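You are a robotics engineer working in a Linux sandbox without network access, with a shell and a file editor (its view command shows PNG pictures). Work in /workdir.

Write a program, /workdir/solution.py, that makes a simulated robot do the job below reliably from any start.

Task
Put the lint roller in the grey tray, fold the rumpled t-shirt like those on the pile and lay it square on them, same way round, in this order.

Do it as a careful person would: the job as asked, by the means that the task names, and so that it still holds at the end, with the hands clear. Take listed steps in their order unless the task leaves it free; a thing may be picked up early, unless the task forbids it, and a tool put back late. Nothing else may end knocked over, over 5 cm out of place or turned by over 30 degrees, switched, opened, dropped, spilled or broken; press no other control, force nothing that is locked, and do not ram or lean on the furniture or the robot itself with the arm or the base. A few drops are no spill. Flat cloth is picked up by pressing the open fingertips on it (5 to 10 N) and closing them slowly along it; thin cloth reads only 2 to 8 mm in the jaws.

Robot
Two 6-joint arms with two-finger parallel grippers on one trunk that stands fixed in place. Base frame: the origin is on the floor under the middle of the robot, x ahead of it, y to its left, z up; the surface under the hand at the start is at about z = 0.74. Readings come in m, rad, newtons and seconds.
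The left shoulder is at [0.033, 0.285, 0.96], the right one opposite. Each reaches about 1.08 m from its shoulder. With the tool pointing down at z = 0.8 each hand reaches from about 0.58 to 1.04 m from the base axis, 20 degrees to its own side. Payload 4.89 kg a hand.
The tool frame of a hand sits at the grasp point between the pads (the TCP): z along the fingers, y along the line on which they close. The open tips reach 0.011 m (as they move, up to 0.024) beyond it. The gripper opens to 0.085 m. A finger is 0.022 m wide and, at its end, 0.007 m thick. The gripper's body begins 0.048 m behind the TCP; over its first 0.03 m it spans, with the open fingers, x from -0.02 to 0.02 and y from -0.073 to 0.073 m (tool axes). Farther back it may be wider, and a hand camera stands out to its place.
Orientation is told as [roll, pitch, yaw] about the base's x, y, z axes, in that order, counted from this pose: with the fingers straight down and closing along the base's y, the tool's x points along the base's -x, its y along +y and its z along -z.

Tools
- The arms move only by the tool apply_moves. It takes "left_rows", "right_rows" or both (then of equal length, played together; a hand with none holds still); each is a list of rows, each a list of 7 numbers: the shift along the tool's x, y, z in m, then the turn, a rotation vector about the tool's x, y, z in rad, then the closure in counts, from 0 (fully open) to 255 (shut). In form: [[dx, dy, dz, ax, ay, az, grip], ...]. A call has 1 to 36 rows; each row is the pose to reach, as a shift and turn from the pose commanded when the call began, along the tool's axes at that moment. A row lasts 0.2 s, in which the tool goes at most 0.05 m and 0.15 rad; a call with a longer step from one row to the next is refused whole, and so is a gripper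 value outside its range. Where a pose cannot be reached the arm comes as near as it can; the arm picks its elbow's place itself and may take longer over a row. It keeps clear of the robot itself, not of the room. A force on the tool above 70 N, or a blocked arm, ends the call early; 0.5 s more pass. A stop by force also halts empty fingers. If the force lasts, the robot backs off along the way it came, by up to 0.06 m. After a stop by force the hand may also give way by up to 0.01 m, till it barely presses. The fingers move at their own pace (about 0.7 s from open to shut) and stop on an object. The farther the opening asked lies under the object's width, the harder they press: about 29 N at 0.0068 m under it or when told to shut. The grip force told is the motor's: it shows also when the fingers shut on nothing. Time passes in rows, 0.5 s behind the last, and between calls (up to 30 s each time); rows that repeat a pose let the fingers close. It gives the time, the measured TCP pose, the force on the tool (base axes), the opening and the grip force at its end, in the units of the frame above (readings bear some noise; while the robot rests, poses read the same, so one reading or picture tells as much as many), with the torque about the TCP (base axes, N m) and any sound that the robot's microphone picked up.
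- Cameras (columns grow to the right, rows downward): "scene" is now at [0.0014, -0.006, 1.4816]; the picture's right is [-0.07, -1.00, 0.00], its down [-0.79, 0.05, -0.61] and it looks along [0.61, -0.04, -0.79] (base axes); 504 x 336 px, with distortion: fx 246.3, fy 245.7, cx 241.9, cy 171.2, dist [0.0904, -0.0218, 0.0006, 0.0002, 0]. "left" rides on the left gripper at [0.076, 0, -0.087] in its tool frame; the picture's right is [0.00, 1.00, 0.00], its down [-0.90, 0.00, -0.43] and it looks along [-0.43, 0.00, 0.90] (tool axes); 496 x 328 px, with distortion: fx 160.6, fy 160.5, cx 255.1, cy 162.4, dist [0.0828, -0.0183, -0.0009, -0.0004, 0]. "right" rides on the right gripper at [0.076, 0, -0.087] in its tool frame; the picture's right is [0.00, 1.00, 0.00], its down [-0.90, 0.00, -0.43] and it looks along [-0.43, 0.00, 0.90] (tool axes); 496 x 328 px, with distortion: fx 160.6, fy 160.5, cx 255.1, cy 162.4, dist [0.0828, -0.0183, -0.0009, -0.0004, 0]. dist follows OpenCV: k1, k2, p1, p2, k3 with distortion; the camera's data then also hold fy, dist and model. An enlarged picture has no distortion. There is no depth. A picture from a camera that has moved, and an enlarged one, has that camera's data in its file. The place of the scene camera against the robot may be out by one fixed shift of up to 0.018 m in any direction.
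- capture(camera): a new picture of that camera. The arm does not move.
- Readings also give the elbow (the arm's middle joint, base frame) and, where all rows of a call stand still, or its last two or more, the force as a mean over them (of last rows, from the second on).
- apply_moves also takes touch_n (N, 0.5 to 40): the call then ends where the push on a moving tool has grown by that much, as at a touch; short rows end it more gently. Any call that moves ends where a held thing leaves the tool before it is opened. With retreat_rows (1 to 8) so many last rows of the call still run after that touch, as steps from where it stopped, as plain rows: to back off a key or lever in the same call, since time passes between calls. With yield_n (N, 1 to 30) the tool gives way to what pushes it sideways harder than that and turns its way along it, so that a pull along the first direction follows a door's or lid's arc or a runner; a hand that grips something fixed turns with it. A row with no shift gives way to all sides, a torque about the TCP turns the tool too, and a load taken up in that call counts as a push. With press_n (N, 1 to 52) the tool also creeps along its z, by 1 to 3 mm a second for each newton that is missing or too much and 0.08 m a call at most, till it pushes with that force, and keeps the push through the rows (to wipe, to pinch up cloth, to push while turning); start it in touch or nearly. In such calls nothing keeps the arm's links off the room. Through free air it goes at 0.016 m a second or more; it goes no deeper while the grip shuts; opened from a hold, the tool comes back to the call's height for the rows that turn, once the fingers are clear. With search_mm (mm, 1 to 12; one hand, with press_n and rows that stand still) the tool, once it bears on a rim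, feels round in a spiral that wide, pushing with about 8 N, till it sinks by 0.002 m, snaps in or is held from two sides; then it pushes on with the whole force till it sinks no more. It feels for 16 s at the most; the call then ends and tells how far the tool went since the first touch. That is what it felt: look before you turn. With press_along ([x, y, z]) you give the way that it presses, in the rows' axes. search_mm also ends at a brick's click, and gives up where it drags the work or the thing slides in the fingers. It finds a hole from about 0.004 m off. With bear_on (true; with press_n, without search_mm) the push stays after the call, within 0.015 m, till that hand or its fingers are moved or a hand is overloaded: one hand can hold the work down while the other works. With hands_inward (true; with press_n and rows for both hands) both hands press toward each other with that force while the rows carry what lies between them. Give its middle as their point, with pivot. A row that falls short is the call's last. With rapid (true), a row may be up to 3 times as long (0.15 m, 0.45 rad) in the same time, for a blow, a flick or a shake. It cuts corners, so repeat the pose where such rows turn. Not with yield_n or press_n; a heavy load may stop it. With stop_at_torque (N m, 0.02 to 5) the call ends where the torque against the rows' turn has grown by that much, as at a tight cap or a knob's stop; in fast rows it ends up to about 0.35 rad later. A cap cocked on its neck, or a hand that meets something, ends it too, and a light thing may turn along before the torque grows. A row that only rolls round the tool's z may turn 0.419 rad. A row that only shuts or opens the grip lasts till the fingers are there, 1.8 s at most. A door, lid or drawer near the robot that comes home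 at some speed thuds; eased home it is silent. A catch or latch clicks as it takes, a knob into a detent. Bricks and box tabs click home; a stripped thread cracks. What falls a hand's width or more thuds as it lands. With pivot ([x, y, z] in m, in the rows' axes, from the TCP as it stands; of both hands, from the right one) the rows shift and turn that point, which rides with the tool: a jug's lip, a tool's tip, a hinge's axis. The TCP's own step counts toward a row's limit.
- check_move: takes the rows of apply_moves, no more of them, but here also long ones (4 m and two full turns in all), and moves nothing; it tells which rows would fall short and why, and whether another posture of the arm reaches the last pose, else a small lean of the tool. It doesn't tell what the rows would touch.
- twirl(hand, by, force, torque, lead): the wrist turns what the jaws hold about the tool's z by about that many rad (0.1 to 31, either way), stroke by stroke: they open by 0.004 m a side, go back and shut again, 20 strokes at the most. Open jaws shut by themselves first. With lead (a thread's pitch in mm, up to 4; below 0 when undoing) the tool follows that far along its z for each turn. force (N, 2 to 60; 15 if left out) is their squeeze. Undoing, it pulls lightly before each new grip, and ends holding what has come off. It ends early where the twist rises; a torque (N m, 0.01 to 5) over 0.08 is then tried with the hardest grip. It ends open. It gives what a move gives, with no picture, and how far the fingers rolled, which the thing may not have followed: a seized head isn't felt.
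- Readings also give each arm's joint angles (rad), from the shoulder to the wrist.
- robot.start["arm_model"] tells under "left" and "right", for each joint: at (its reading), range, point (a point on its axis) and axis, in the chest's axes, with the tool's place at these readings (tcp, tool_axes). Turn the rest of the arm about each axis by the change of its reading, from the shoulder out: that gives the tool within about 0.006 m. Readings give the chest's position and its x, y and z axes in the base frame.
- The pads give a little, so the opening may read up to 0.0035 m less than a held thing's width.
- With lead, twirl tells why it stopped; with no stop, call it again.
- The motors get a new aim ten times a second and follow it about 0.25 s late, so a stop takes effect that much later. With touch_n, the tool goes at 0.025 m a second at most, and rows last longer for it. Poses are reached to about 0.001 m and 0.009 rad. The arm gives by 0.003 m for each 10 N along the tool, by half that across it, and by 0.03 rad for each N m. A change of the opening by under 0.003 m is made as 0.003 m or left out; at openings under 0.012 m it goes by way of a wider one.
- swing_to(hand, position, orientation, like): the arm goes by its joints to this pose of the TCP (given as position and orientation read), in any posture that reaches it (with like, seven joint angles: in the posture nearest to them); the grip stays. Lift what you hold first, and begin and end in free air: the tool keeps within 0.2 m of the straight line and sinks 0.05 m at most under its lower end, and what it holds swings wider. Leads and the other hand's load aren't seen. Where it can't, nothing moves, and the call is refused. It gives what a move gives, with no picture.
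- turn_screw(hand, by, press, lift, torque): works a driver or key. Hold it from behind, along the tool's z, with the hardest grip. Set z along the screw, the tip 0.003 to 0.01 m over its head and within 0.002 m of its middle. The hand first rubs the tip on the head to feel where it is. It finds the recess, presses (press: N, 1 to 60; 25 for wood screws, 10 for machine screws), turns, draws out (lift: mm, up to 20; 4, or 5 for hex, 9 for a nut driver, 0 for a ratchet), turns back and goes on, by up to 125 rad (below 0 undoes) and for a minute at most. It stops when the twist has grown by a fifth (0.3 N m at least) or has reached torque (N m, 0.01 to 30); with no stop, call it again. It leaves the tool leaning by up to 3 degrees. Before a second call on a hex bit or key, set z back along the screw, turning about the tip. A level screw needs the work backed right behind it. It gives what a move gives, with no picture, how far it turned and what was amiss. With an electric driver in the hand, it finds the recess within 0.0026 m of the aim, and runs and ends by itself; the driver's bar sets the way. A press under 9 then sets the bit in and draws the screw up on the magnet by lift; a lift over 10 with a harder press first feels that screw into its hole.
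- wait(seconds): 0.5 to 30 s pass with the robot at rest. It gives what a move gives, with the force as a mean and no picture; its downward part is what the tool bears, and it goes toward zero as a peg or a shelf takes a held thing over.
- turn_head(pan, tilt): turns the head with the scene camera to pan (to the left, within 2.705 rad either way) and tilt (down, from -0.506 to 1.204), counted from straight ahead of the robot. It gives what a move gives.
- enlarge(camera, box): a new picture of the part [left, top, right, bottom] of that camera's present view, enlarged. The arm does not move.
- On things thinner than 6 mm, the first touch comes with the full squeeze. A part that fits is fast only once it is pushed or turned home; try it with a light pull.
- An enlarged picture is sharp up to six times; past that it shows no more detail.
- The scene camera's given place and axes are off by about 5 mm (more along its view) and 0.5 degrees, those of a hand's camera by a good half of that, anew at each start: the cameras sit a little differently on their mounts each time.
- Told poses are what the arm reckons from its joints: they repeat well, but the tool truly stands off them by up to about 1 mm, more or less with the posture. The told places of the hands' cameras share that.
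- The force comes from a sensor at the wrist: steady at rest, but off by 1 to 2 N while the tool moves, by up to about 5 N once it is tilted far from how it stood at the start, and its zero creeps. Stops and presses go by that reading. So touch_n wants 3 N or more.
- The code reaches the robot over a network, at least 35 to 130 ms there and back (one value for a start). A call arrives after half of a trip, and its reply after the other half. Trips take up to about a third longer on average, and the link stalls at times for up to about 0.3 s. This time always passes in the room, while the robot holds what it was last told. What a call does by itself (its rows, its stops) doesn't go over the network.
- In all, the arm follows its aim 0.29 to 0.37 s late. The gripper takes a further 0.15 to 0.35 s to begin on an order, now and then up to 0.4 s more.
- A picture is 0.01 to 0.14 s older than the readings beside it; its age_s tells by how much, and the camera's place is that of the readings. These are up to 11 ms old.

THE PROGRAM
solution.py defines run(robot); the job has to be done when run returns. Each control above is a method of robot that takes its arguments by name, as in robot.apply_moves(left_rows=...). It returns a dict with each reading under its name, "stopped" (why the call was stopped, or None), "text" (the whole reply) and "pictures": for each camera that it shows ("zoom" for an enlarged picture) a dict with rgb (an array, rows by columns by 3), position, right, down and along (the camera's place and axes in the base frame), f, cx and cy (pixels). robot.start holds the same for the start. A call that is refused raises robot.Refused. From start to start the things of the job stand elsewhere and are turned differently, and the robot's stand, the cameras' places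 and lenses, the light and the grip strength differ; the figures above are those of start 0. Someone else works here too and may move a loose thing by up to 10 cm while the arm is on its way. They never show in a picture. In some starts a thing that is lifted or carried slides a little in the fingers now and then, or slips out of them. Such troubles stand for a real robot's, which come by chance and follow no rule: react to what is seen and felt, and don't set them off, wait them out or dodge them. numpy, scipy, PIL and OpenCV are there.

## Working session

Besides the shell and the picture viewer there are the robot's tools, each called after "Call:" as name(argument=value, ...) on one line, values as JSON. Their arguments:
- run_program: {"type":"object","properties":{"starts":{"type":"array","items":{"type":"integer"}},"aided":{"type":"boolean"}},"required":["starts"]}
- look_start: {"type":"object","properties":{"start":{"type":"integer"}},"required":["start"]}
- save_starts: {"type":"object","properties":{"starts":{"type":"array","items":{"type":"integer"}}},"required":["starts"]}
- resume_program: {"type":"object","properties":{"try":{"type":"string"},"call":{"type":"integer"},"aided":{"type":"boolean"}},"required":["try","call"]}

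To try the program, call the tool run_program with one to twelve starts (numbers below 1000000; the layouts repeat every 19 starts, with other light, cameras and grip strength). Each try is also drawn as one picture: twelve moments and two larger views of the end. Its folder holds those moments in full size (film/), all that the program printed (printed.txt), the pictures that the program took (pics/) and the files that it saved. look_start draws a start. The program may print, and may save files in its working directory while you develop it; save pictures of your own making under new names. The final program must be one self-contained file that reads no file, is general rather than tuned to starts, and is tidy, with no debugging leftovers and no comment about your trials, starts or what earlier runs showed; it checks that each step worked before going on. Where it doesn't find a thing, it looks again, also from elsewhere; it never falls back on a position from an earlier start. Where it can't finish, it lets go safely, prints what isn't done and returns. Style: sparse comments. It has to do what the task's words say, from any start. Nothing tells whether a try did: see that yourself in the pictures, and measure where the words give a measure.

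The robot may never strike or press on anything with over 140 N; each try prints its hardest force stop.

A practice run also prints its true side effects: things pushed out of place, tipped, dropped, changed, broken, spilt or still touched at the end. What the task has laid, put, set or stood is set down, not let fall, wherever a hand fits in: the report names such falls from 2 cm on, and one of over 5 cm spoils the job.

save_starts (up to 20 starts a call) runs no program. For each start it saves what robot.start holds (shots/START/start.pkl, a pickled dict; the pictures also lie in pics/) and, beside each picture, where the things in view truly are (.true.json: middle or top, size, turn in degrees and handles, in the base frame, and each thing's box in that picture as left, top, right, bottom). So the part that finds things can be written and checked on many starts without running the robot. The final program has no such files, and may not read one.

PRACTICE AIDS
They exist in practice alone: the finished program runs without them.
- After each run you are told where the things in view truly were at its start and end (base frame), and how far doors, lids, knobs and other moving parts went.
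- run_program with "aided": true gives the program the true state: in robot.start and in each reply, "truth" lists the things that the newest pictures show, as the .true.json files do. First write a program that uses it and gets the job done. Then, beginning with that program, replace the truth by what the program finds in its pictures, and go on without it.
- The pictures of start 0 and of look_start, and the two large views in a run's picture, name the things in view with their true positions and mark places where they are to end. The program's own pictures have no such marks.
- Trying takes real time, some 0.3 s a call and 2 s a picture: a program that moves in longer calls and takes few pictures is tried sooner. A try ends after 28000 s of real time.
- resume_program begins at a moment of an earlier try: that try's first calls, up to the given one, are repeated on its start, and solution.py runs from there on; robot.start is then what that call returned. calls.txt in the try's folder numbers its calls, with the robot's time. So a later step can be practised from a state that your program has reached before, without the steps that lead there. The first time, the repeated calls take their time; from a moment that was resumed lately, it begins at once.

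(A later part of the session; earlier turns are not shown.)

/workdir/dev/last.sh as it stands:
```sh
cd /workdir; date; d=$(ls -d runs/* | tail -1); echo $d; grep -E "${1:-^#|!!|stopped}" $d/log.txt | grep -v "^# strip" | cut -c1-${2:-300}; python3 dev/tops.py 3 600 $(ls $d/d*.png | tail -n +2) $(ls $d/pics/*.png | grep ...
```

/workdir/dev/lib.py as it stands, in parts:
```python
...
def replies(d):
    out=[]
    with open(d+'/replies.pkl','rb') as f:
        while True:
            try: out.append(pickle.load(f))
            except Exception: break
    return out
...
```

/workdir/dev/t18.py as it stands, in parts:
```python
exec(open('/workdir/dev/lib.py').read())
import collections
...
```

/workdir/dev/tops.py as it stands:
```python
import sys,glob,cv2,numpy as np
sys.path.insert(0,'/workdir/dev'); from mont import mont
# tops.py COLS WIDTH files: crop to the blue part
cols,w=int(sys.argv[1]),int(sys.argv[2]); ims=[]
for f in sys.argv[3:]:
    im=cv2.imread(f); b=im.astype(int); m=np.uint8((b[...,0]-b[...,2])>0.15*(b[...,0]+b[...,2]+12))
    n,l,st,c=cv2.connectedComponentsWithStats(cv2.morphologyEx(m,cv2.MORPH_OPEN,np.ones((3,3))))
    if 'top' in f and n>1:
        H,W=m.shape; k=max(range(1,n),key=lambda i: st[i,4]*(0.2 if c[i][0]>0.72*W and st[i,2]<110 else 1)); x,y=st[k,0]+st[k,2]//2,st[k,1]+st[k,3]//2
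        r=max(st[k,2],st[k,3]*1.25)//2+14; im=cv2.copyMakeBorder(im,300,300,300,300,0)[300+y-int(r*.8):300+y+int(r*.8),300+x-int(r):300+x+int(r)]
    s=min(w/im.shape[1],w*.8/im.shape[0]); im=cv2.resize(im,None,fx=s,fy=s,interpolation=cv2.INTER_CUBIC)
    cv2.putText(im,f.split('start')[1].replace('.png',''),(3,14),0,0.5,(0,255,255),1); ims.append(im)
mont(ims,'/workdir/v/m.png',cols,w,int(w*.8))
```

```bash
cd /workdir && bash dev/last.sh '^#|!!|stopped' 700 | grep -v "^# taut"
```

```text
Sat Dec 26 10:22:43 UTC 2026
runs/019_start5
# resumed /workdir/runs/014_start5 80 159.5
# truth [[[1.035 0.304 0.747] [0.741 -0.026 0.758] [1.043 -0.496 0.750] [0.594 0.020 0.741]] [0.741 -0.328 0.742] 0.650 0.763]
# state [[0.731 -0.336] -136.3 0.625] 0.001 [-1.000 [1.047 0.305] left right] False
# pinch {right:[[0.608 0.034] 6.400 -1.715 4.100 5.600 0.000], left:[[1.042 0.293] 4.600 -3.220 4.800 6.400 -0.300]}
# hold {right:[4.100 5.200], left:[4.800 5.800]}
# hold {left:[4.800 5.600], right:[4.100 5.300]}
# hold {left:[4.800 5.300], right:[4.100 4.900]}
# truth [[[1.000 0.272 0.763] [0.589 0.294 0.742] [0.399 -0.209 0.727] [1.095 -0.265 0.741]] [0.744 -0.339 0.742] 0.890 0.772]
# halved [0.732 -0.353] [-94.16 -97.73] 0.630 0.001 [0.205 0.232]
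# state [[0.732 -0.353] -94.16 0.900] 0.005 [-1.000 [0.591 0.290] left right] True
# halve [[0.581 0.006] [0.970 -0.042]] -97.06 [0.694 0.228] -90 1.000
# pinch {left:[[0.970 -0.042] 6.700 -1.155 3.600 11.4 0.900], right:[[0.581 0.006] 6.600 -2.380 3.100 41.2 0.000]}
# tightened {right:[0.100 2.900 41.8]}
# hold {left:[3.600 10.8], right:[2.900 42]}
# hold {left:[3.600 10.5], right:[2.900 41.8]}
# hold {left:[3.600 10.8], right:[2.900 41.8]}
# truth [[[0.892 -0.030 0.742] [0.459 -0.008 0.742] [0.465 -0.027 0.742] [0.918 0.020 0.741]] [0.703 -0.114 0.742] 0.490 0.790]
# halved [0.703 -0.126] [-86.72 -91.2] 0.373 0.001 [0.216 0.253]
# state [[0.703 -0.126] -86.72 0.500] 0.002 None True
# goal [0.735 -0.298] 0.800
# pile [0.729 -0.291] 0.352 0.272 2.425 0.778 [-0.019 0.031] [[[0.728 -0.296 0.769] -88] [[0.744 -0.296 0.749] -90]]
# pinch {left:[[0.850 0.221] 5.500 0.565 7.900 7.100 2.900], right:[[0.845 -0.008] 4.800 0.320 8.400 5.500 1.700]}
# tightened {right:[3.700 6.500 23.6]}
# hold {left:[7.900 7.500], right:[6.500 23.6]}
# hold {left:[7.200 5.600], right:[6.500 22.8]}
# hold {left:[7.200 5.100], right:[6.500 22.7]}
# true {name:blue work t-shirt, centre:[0.711 -0.298 0.792], corners:[[0.545 -0.167 0.793] [0.558 -0.433 0.820] [0.903 -0.427 0.783] [0.868 -0.147 0.788]], top_z:0.826, own_corners:[[0.819 -0.227 0.784] [0.810 -0.302 0.795] [0.804 -0.258 0.780] [0.753 -0.324 0.797]], lies_open:0.300, neck:[0.901 -0.292 0.781]} [[[0.728 -0.296 0.769] -88] [[0.744 -0.296 0.749] -90]]
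# pile [0.731 -0.290] 0.368 0.287 3.331 0.794 [-0.006 0.015] [[[0.728 -0.296 0.769] -88] [[0.744 -0.296 0.749] -90]]
# laid [0.002 0.001] 0.368 0.287 0.905 proud 0.015 [[0.146 0.144 0.145 0.147 0.151 0.145] [-0.147 -0.146 -0.144 -0.144 -0.144 -0.141]] -0.004 {name:blue work t-shirt, centre:[0.711 -0.298 0.792], corners:[[0.545 -0.167 0.793] [0.558 -0.433 0.820] [0.903 -0.427 0.783] [0.868 -0.147 0.788]], top_z:0.826, own_corners:[[0.819 -0.227 0.784] [0.810 -0.302 0.795] [0.804 -0.258 0.780] [0.753 -0.324 0.797]], lies_open:0.300, neck:[0.901 -0.292 0.781]}
# pile [0.735 -0.590] 0.365 0.356 -0.774 0.794 [-0.012 0.009] [[[0.729 -0.621 0.769] -91] [[0.749 -0.542 0.749] -94]]
# pile [0.742 -0.642] 0.364 0.361 2.104 0.794 [-0.011 0.011] [[[0.738 -0.672 0.769] -89] [[0.756 -0.590 0.749] -92]]
# end real 1089 cpu 3.871
```

View /workdir/v/m.png

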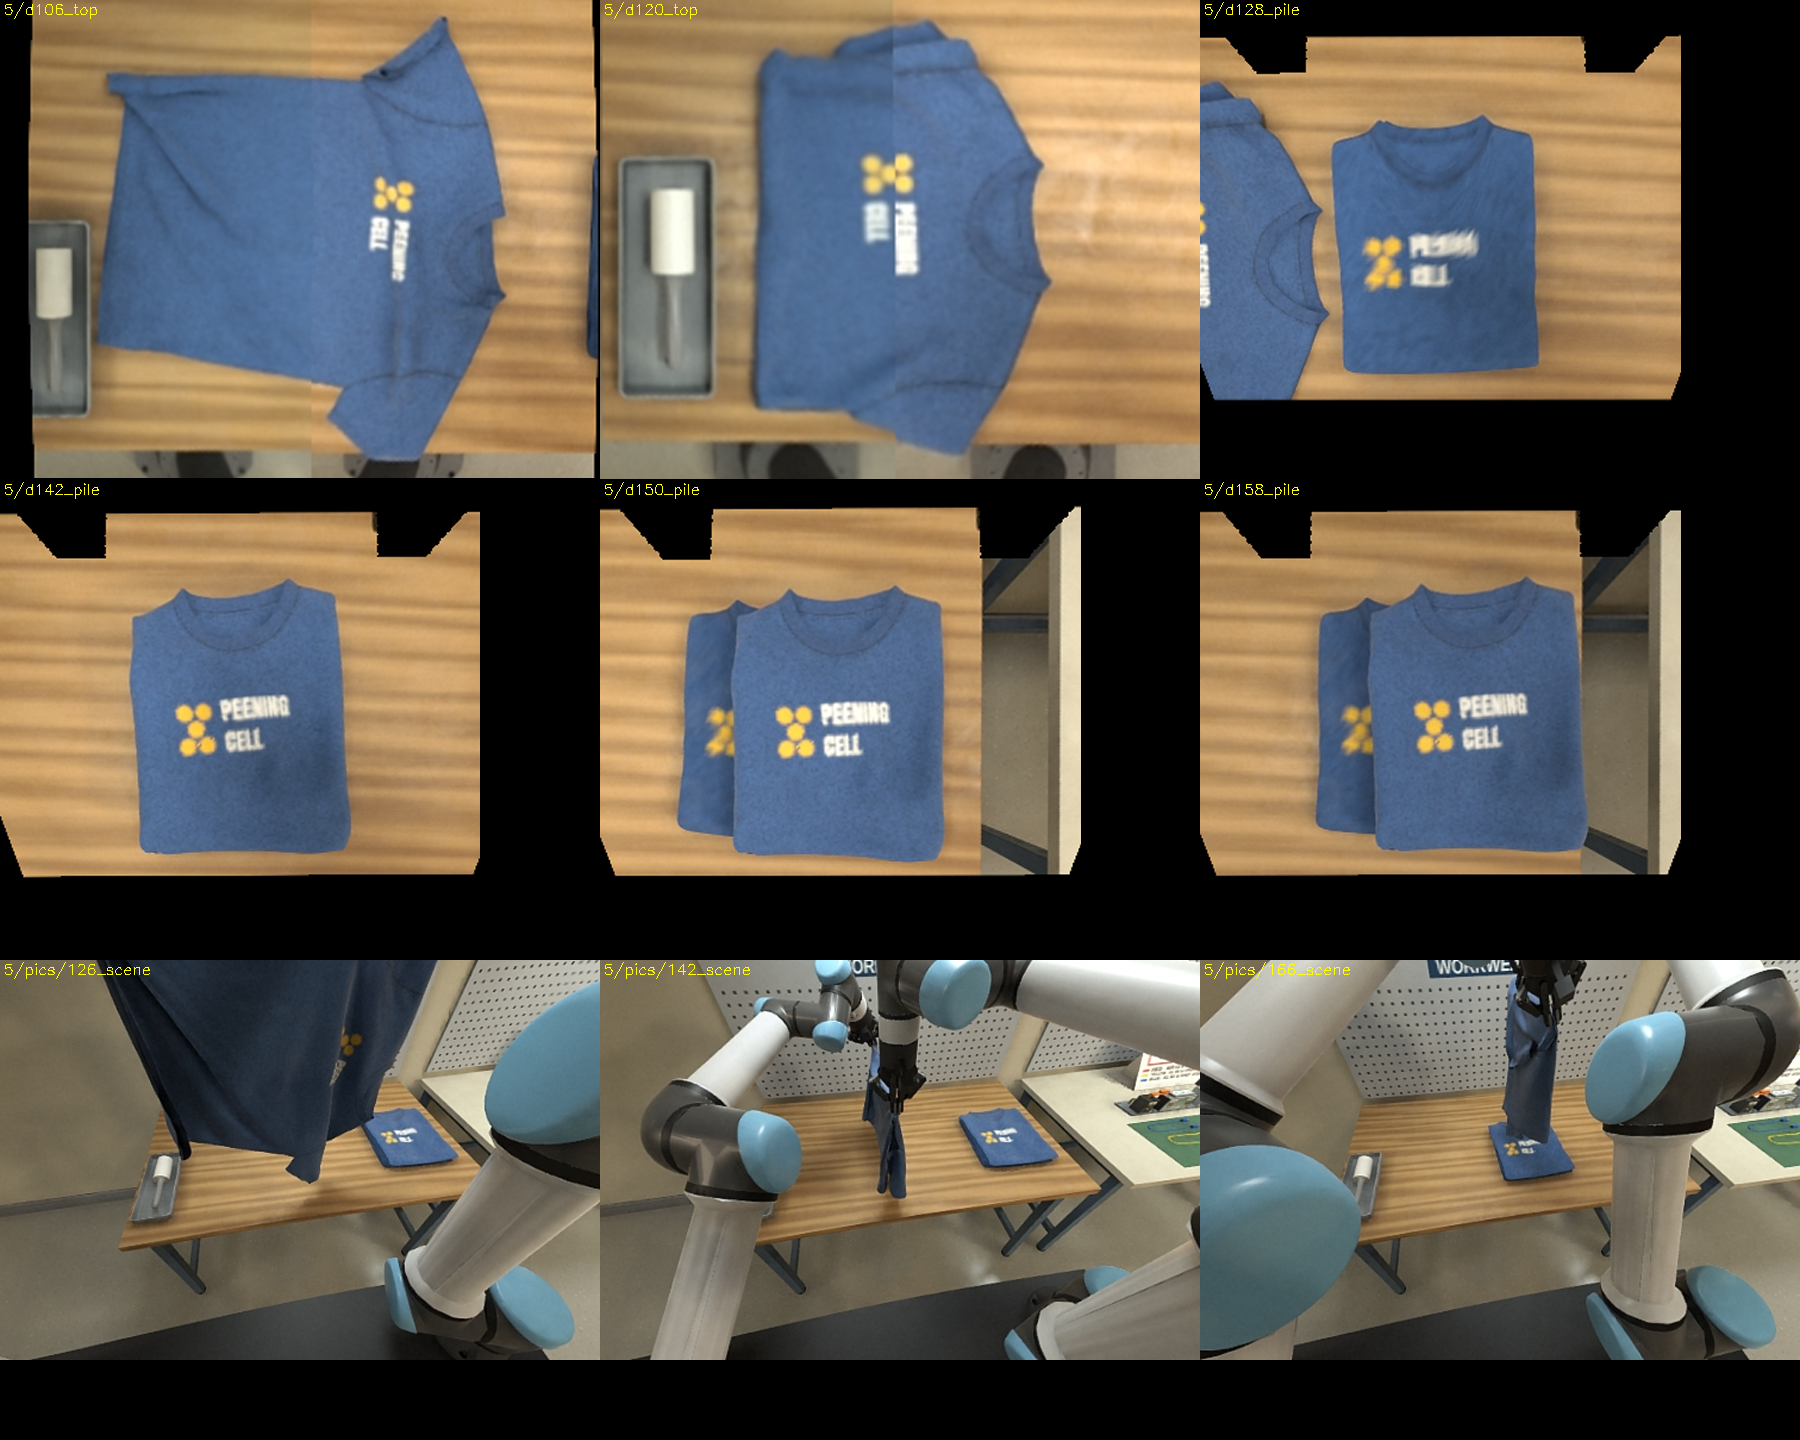

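```bash
cd /workdir && sed -n '/^# laid/,$p' runs/019_start5/log.txt | cut -c1-200; grep -B9 "^# pile \[0.729" runs/019_start5/log.txt | cut -c1-200; python3 - <<'E'
exec(open('/workdir/dev/lib.py').read())
R=replies('runs/019_start5')
for n,name,kw,o in R:
    if 139<=n<=148 and 'right_position' in o: print(n,name,o['right_position'],o['right_orientation'],o['right_force'],o['right_ft_torque'],[(t['centre'],t['yaw'],t['tilt']) for t in o.get('truth') or [] if t['name'].startswith('folded')])
E
ls runs/019_start5/film; python3 dev/mont.py 2>/dev/null; cat dev/mont.py
```

```text
# laid [0.002 0.001] 0.368 0.287 0.905 proud 0.015 [[0.146 0.144 0.145 0.147 0.151 0.145] [-0.147 -0.146 -0.144 -0.144 -0.144 -0.141]] -0.004 {name:blue work t-shirt, centre:[0.711 -0.298 0.792], corn
143 apply1 r971 t286.5 L[0.450 0.451 1.141] F[-0.3 -0.8 -0.2] o85.2 
144 apply9 r974 t289.0 R[0.730 -0.102 0.799] F[0.7 1.5 0.5] o85.2 
145 apply1 r977 t291.3 R[0.729 -0.102 0.758] F[0.4 1.6 0.7] o85.2 
146 apply22 r1036 t296.4 R[0.734 -0.470 0.765] F[0.2 10.5 13.2] o88.1 
147 apply4 r1050 t298.0 R[0.734 -0.431 0.909] F[0.8 1.3 0.1] o85.2 
148 apply6 r1052 t300.0 R[0.745 -0.629 1.161] F[-0.8 -0.4 0.4] o85.2 
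# pile [0.735 -0.590] 0.365 0.356 -0.774 0.794 [-0.012 0.009] [[[0.729 -0.621 0.769] -91] [[0.749 -0.542 0.749] -94]]
151 apply1 r1055 t301.2 L[0.450 0.451 1.141] F[-0.3 -0.9 -0.6] o85.2 
152 apply9 r1058 t303.7 R[0.744 -0.367 0.799] F[0.7 1.7 0.4] o85.2 
153 apply1 r1060 t306.1 R[0.744 -0.367 0.759] F[0.5 1.1 0.3] o85.2 
154 apply6 r1081 t308.0 R[0.744 -0.436 0.761] F[-0.3 6.1 4.4] o85.9 
155 apply4 r1085 t309.5 R[0.744 -0.397 0.910] F[0.4 1.1 0.4] o85.2 
156 apply6 r1087 t311.7 R[0.746 -0.629 1.162] F[-0.3 -0.5 0.8] o85.2 
# pile [0.742 -0.642] 0.364 0.361 2.104 0.794 [-0.011 0.011] [[[0.738 -0.672 0.769] -89] [[0.756 -0.590 0.749] -92]]
# end real 1089 cpu 3.871
# halved [0.703 -0.126] [-86.72 -91.2] 0.373 0.001 [0.216 0.253]
# state [[0.703 -0.126] -86.72 0.500] 0.002 None True
# goal [0.735 -0.298] 0.800
121 apply6 r626 t239.6 L[0.449 0.450 1.139] F[0.1 -1.1 -0.4] o85.2 
122 apply9 r629 t242.1 R[0.744 -0.811 0.797] F[-0.4 0.4 1.1] o85.2 
123 apply1 r631 t244.4 R[0.744 -0.811 0.756] F[-0.5 -0.3 0.7] o85.2 
124 apply22 r641 t249.5 R[0.744 -0.449 0.756] F[-1.1 -1.8 -0.1] o85.2 
125 apply4 r643 t251.1 R[0.744 -0.489 0.906] F[-0.6 0.1 0.7] o85.2 
126 apply6 r645 t253.0 R[0.745 -0.298 1.161] F[-0.5 -0.5 0.2] o85.2 
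# pile [0.729 -0.291] 0.352 0.272 2.425 0.778 [-0.019 0.031] [[[0.728 -0.296 0.769] -88] [[0.744 -0.296 0.749] -90]]
139 apply_moves [0.789, -0.1532, 0.9171] [-0.005, -0.003, 0.049] [-0.2, 0.1, 1.1] [-0.02, -0.05, 0.01] [([0.728, -0.296, 0.769], -88.0, 0), ([0.744, -0.296, 0.749], -90.0, 0)]
140 apply_moves [0.7391, -0.2903, 1.1615] [0.002, -0.004, 0.005] [-0.8, 0.2, 0.8] [-0.02, -0.13, -0.01] [([0.728, -0.296, 0.769], -88.0, 0), ([0.744, -0.296, 0.749], -90.0, 0)]
143 apply_moves [0.7392, -0.2904, 1.1604] [0.0, -0.002, 0.005] [-0.2, 0.0, 0.3] [0.01, -0.05, 0.0] [([0.728, -0.296, 0.769], -88.0, 0), ([0.744, -0.296, 0.749], -90.0, 0)]
144 apply_moves [0.7296, -0.1015, 0.799] [0.0, -0.4, -1.576] [0.7, 1.5, 0.5] [-0.17, 0.08, -0.07] [([0.728, -0.296, 0.769], -88.0, 0), ([0.744, -0.296, 0.749], -90.0, 0)]
145 apply_moves [0.7294, -0.1016, 0.7585] [0.0, -0.4, -1.576] [0.4, 1.6, 0.7] [-0.16, 0.04, -0.04] [([0.728, -0.296, 0.769], -88.0, 0), ([0.744, -0.296, 0.749], -90.0, 0)]
146 apply_moves [0.7341, -0.4697, 0.7654] [0.005, -0.393, -1.576] [0.2, 10.5, 13.2] [-0.04, 0.09, -0.07] [([0.749, -0.543, 0.749], -94.0, 0), ([0.729, -0.622, 0.769], -91.0, 0)]
147 apply_moves [0.7335, -0.4314, 0.9095] [0.002, -0.398, -1.576] [0.8, 1.3, 0.1] [-0.15, 0.1, -0.09] [([0.749, -0.542, 0.749], -94.0, 0), ([0.729, -0.621, 0.769], -91.0, 0)]
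148 apply_moves [0.7454, -0.6286, 1.1614] [-0.004, -0.003, 0.002] [-0.8, -0.4, 0.4] [0.07, -0.13, -0.01] [([0.729, -0.621, 0.769], -91.0, 0), ([0.749, -0.542, 0.749], -94.0, 0)]
00_157s.png
01_166s.png
02_185s.png
03_194s.png
04_207s.png
05_220s.png
06_242s.png
07_256s.png
08_274s.png
09_274s.png
10_306s.png
11_312s.png
import sys,cv2,numpy as np,glob,os
def mont(files,out,cols=3,w=504,h=336):
    ims=[]
    for f in files:
        im=cv2.imread(f) if isinstance(f,str) else f
        s=min(w/im.shape[1],h/im.shape[0]); im=cv2.resize(im,None,fx=s,fy=s,interpolation=cv2.INTER_CUBIC if s>1 else cv2.INTER_AREA)
        c=np.zeros((h,w,3),np.uint8); c[:min(h,im.shape[0]),:min(w,im.shape[1])]=im[:h,:w]
        if isinstance(f,str): cv2.putText(c,os.path.basename(f)[:-4],(3,16),0,0.5,(0,255,255),1)
        ims.append(c)
    while len(ims)%cols: ims.append(ims[0]*0)
    cv2.imwrite(out,np.vstack([np.hstack(ims[i:i+cols]) for i in range(0,len(ims),cols)]))
if __name__=='__main__':
    cols=int(sys.argv[1]); w=int(sys.argv[2])
    mont(sys.argv[3:],'/workdir/v/m.png',cols,w,w*2//3)
```

View /workdir/runs/019_start5/film.png

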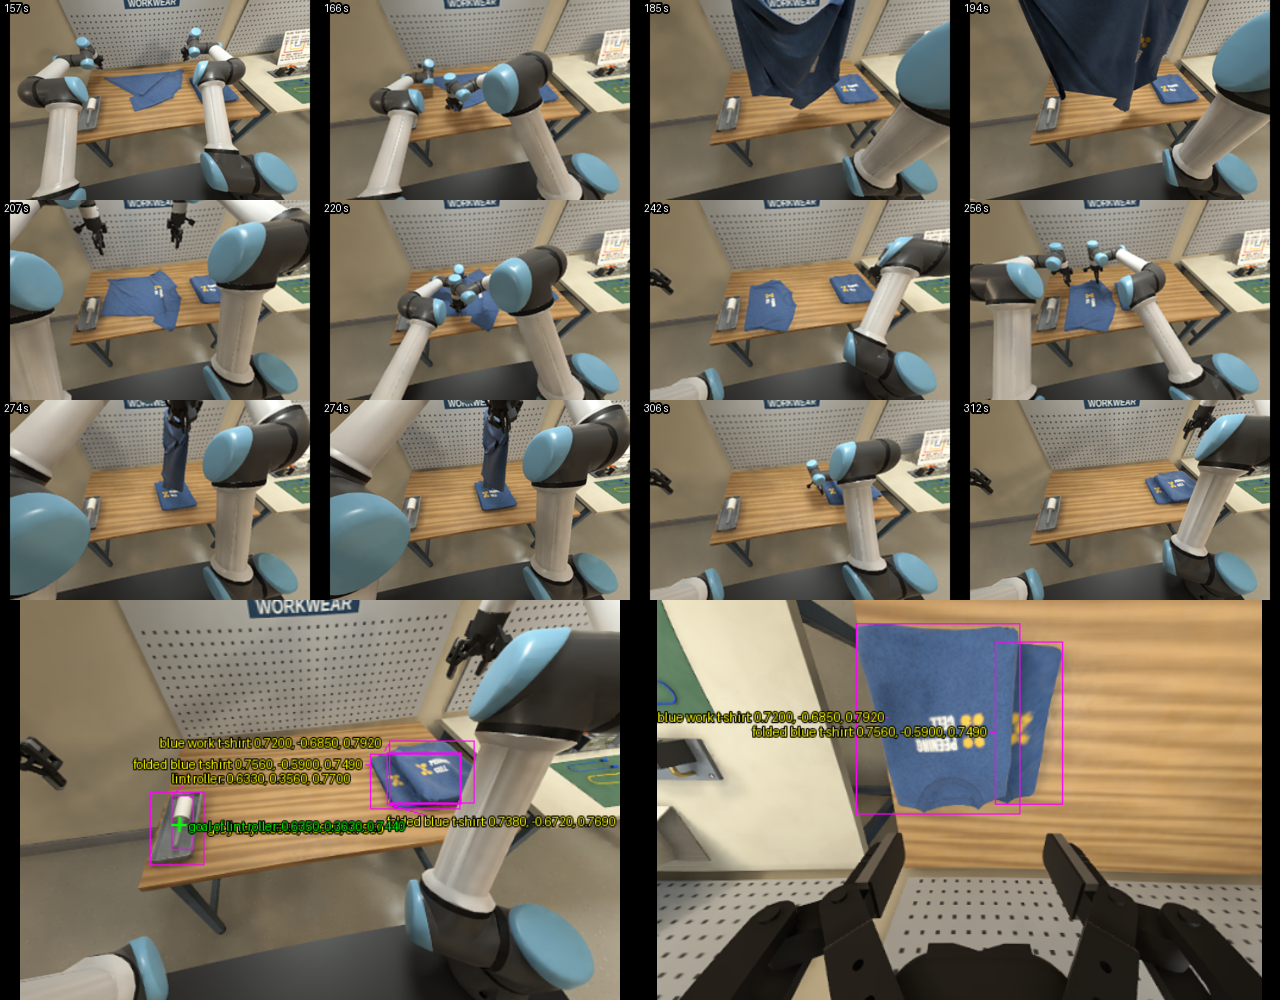

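```bash
cd /workdir; wc -l src/*.py dev/*.py; cat src/a_geom.py src/b_motion.py
```

```text
   144 src/a_geom.py
   139 src/b_motion.py
   117 src/c_view.py
   290 src/d_find.py
   305 src/e_job.py
   252 src/f_cloth.py
   217 src/g_fold.py
    80 dev/base0.py
     9 dev/build.py
    14 dev/e1.py
     6 dev/e10.py
     4 dev/e11.py
    19 dev/e2.py
    31 dev/e3.py
     9 dev/e4.py
    62 dev/e5.py
    15 dev/e6.py
    28 dev/e7.py
    26 dev/e8.py
    10 dev/e9.py
    46 dev/fake.py
    78 dev/harness.py
    24 dev/kin.py
    39 dev/lib.py
    14 dev/mont.py
     6 dev/p.py
     7 dev/r0.py
    11 dev/t1.py
    28 dev/t10.py
    17 dev/t11.py
    26 dev/t12.py
    74 dev/t13.py
    24 dev/t14.py
    10 dev/t15.py
    21 dev/t16.py
    15 dev/t17.py
    26 dev/t18.py
    16 dev/t2.py
    17 dev/t3.py
     8 dev/t4.py
    10 dev/t5.py
    28 dev/t6.py
    11 dev/t7.py
    19 dev/t8.py
    19 dev/t9.py
    13 dev/tops.py
    47 dev/x.py
  2431 total
"""Lint roller into the tray; then spread the t-shirt, fold it and lay it on the pile."""
import itertools

import numpy as np
import cv2
from scipy import ndimage, optimize
from scipy.spatial.transform import Rotation

HANDS = ('left', 'right')
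SIDE = {'left': 1, 'right': -1}
OTHER = {'left': 'right', 'right': 'left'}
UP = np.array([0.0, 0.0, 1.0])
DOWNWARD = np.diag([-1.0, 1.0, -1.0])
OPEN, SHUT = 0.085, 0.0


class Trouble(Exception):
    """A step did not work out."""


# ---------------------------------------------------------------- geometry

def unit(v):
    v = np.asarray(v, float)
    return v / max(np.linalg.norm(v), 1e-9)


def norm(v):
    return float(np.linalg.norm(v))


def at(xy, z):
    return np.array([xy[0], xy[1], z], float)


def heading(v):
    return float(np.arctan2(v[1], v[0]))


def along(angle):
    return np.array([np.cos(angle), np.sin(angle)])


def across(v):
    return np.array([-v[1], v[0]])


def wrap(angle, period=2 * np.pi):
    return (angle + period / 2) % period - period / 2


def rotation(rotvec):
    return cv2.Rodrigues(np.asarray(rotvec, float))[0]


def rotvec(matrix):
    return Rotation.from_matrix(matrix).as_rotvec()


def tool(yaw=0.0, lean=0.0):
    """Fingers down, turned by yaw, then leaning toward that heading about the closing line."""
    return rotation([0, 0, yaw]) @ rotation([0, -lean, 0]) @ DOWNWARD


def tip_length(opening):
    """How far the fingertips reach beyond the TCP."""
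    return 0.024 - 0.057 * (1 - np.sqrt(1 - ((opening / 2 - 0.006) / 0.057) ** 2))


def fingertip_depth(R, opening):
    """How far below the TCP the fingertips' lowest edge lies."""
    return -tip_length(opening) * R[2, 2] + 0.011 * abs(R[2, 0]) + (opening / 2 + 0.007) * abs(R[2, 1])


class Arm:
    """Closed-form kinematics of one arm, elbow up."""

    def __init__(self, hand, start):
        model = start['arm_model'][hand]
        point = np.array(model['point']) + start['chest position']
        self.side = SIDE[hand]
        self.base = point[0]
        self.limits = np.array(model['range'])[[0, 1, 3, 4, 5, 6]]
        axis = np.array(model['axis'])

        def length(i, j):
            return norm(np.cross(point[j] - point[i], axis[i]))
        self.upper, self.fore = length(1, 3), length(3, 4)
        self.offset = abs((point[5] - point[0]) @ axis[1])
        tcp = np.array(model['tcp']) + start['chest position']
        self.hand = abs((tcp - point[5]) @ axis[6])
        self.wrist = abs((point[6] - point[5]) @ axis[5])

    def solve(self, p, R):
        """Joint angles, the links' end points and the reach to spare; None if out of range."""
        z = R[:, 2]
        centre = p - self.hand * z - self.base
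        out = centre[0] ** 2 + centre[1] ** 2 - self.offset ** 2
        if out < 0.005:
            return None
        out = np.sqrt(out)
        pan = heading(centre) + self.side * np.arctan2(self.offset, out)
        e, n = at(along(pan), 0), at(across(along(pan)), 0)
        sideways = self.side * (z @ n)
        if abs(sideways) > 0.93:
            return None
        phi = np.arctan2(-z[2], z @ e)
        w = np.sin(phi) * e + np.cos(phi) * UP
        a, b = out - self.wrist * np.sin(phi), centre[2] - self.wrist * np.cos(phi)
        spare = self.upper + self.fore - np.hypot(a, b)
        bend = (a * a + b * b - self.upper ** 2 - self.fore ** 2) / (2 * self.upper * self.fore)
        if abs(bend) > 0.998:
            return None
        elbow = np.arccos(bend)
        lift = np.arctan2(a, b) - np.arctan2(self.fore * np.sin(elbow), self.upper + self.fore * bend)
        x = R[:, 0]
        roll = np.arctan2(self.side * (x @ np.cross(z, w)), -x @ w)
        q = np.array([-self.side * pan, lift, elbow, lift + elbow + np.pi / 2 - phi,
                      np.pi / 2 + np.arcsin(sideways), roll])
        if np.any(q < self.limits[:, 0] + 0.05) or np.any(q > self.limits[:, 1] - 0.05):
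            return None
        joint = self.upper * (np.sin(lift) * e + np.cos(lift) * UP)
        inward = -self.side * self.offset * n
        chain = [inward, joint + inward, joint, a * e + b * UP, a * e + b * UP + inward, centre]
        return q, np.array(chain + [p - 0.03 * z - self.base]) + self.base, spare

    def reaches(self, p, R, spare=0.012):
        found = self.solve(p, R)
        return found is not None and found[2] >= spare

    def within_roll(self, xy, yaw):
        """That yaw of the tool, cut to what the wrist can roll at this place."""
        pan = heading(xy - self.base[:2]) + self.side * self.offset / max(norm(xy - self.base[:2]), 0.3)
        return pan + float(np.clip(yaw - pan, -2.8, 2.8))

    def lean_to_reach(self, p, R, most=2.2):
        """R, leaning outward just as far as the reach needs."""
        axis = at(across(unit((p - self.base)[:2])), 0)
        for spare in (0.025, 0.008):
            for lean in np.arange(0, most + 0.01, 0.04):
                leaning = rotation(-lean * axis) @ R
                if self.reaches(p, leaning, spare):
                    return leaning
        return None


# ---------------------------------------------------------------- motion

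class Goal:
    """Where a hand is to go; what is None stays. R leans by itself where the reach needs it."""

    def __init__(self, p=None, R=None, opening=None):
        self.p = None if p is None else np.array(p, float)
        self.R, self.opening = R, opening


class Leg:
    """One straight stretch for one or both hands; pace is the longest step of a row."""

    def __init__(self, goals=None, pace=0.048, rows=1, **hands):
        self.goals, self.pace, self.rows = dict(goals or {}, **hands), pace, rows


FAST = 0.13
FREE_AIR = 0.85
LINK_RADII = (0.1, 0.07, 0.065, 0.056, 0.056, 0.056)


class Hands:
    def __init__(self, robot):
        self.robot = robot
        self.now = robot.start
        self.arm = {h: Arm(h, robot.start) for h in HANDS}
        self.p, self.R, self.opening = {}, {}, {}
        for h in HANDS:
            self.sync(h)
            self.opening[h] = OPEN if self.gap(h) > 0.02 else SHUT
        self.wanted = dict(self.R)

    def pose(self, h):
        turn = Rotation.from_euler('xyz', self.now[h + '_orientation']).as_matrix()
        return np.array(self.now[h + '_position'], float), turn @ DOWNWARD

    def sync(self, h):
        self.p[h], self.R[h] = self.pose(h)

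    def gap(self, h):
        return self.now[h + '_opening']

    def squeeze(self, h):
        return self.now[h + '_finger_force']

    def force(self, h):
        return np.array(self.now[h + '_force'], float)

    def holds(self, h):
        return self.squeeze(h) > 1.5 and self.gap(h) > 0.0012

    def clearance(self, poses):
        """The least room between the two arms at these poses."""
        balls = []
        for h in HANDS:
            found = self.arm[h].solve(*poses[h])
            if found is None:
                return -1.0
            balls.append(np.linspace(found[1][:-1], found[1][1:], 10, axis=1).reshape(-1, 3))
        radii = np.repeat(LINK_RADII, 10)
        return float((np.linalg.norm(balls[0][:, None] - balls[1], axis=2) - radii[:, None] - radii).min())

    def posture(self, wanted, fixed):
        """Poses that lean from those wanted just as far as the reach and the other arm need."""
        poses = dict(fixed)
        for h, (p, R) in wanted.items():
            poses[h] = (p, self.arm[h].lean_to_reach(p, R))
            if poses[h][1] is None:
                raise Trouble(f'the {h} hand cannot reach {np.round(p, 2)}')
        if not wanted or self.clearance(poses) >= 0:
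            return poses
        for lean in np.arange(0.08, 0.7, 0.08):
            tries = [{**poses, h: (poses[h][0], rotation(lean * at(along(way), 0)) @ poses[h][1])}
                     for h in wanted for way in np.arange(8) * np.pi / 4]
            best = max(tries, key=self.clearance)
            if self.clearance(best) >= 0:
                return best
        return poses

    def plan(self, legs):
        """Rows as absolute poses for each hand, and the orientations wanted at the end."""
        moving = [h for h in HANDS if any(h in leg.goals for leg in legs)]
        poses = {h: (self.p[h], self.R[h]) for h in HANDS}
        wanted, opening = dict(self.wanted), dict(self.opening)
        rows = {h: [] for h in moving}
        for leg in legs:
            goals = {h: leg.goals.get(h, Goal()) for h in moving}
            shift = {h: np.zeros(3) if goal.p is None else goal.p - poses[h][0] for h, goal in goals.items()}
            turn = {h: np.zeros(3) if goal.R is None else rotvec(wanted[h].T @ goal.R) for h, goal in goals.items()}
            widen = {h: 0 if goal.opening is None else goal.opening - opening[h] for h, goal in goals.items()}
            active = [h for h in moving if norm(shift[h]) + norm(turn[h]) > 1e-6]
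            pieces = max(1, int(np.ceil(max(norm(shift[h]) for h in moving) / (8 * 0.048))))
            for _ in range(pieces):
                for h in active:
                    wanted[h] = wanted[h] @ rotation(turn[h] / pieces)
                to = self.posture({h: (poses[h][0] + shift[h] / pieces, wanted[h]) for h in active}, poses)
                turns = {h: rotvec(poses[h][1].T @ to[h][1]) for h in moving}
                turn_pace = 0.14 if leg.pace <= 0.05 else 0.3
                count = max([leg.rows] + [int(np.ceil(max(norm(shift[h]) / pieces / leg.pace,
                                                           norm(turns[h]) / turn_pace))) for h in moving])
                for h in moving:
                    p, R = poses[h]
                    rows[h] += [(p + u * shift[h] / pieces, R @ rotation(u * turns[h]),
                                 opening[h] + u * widen[h] / pieces) for u in np.arange(1, count + 1) / count]
                    opening[h] += widen[h] / pieces
                poses = to
        return rows, wanted

    def go(self, *legs, **options):
        """Play the legs. Returns True where a touch that was asked for ended them."""
        rows, wanted = self.plan(legs)
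        if any(leg.pace > 0.05 for leg in legs):
            options['rapid'] = True
        count = len(next(iter(rows.values())))
        for first in range(0, count, 36):
            batch = {h: poses[first:first + 36] for h, poses in rows.items()}
            call = {h + '_rows': [[*map(float, self.R[h].T @ (p - self.p[h])), *map(float, rotvec(self.R[h].T @ R)),
                                   float(np.clip(255 * (1 - opening / OPEN), 0, 255))] for p, R, opening in poses]
                    for h, poses in batch.items()}
            try:
                self.now = self.robot.apply_moves(**call, **options)
            except self.robot.Refused as refusal:
                raise Trouble(f'a move was refused: {refusal}')
            short = 'out of reach' in self.now['text']
            for h, poses in batch.items():
                self.p[h], self.R[h], self.opening[h] = poses[-1]
                self.wanted[h] = wanted[h]
                off = norm(self.pose(h)[0] - self.p[h])
                if self.now['stopped'] or short or (off > 0.002 and self.p[h][2] > FREE_AIR):
                    self.sync(h)
                    short = short and (off > 0.01 or len(batch) > 1)
            if self.now['stopped'] and 'touch_n' in options and 'as was asked' in self.now['stopped']:
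                return True
            if self.now['stopped'] or short:
                raise Trouble(self.now['stopped'] or 'a move fell short')
        return False
```

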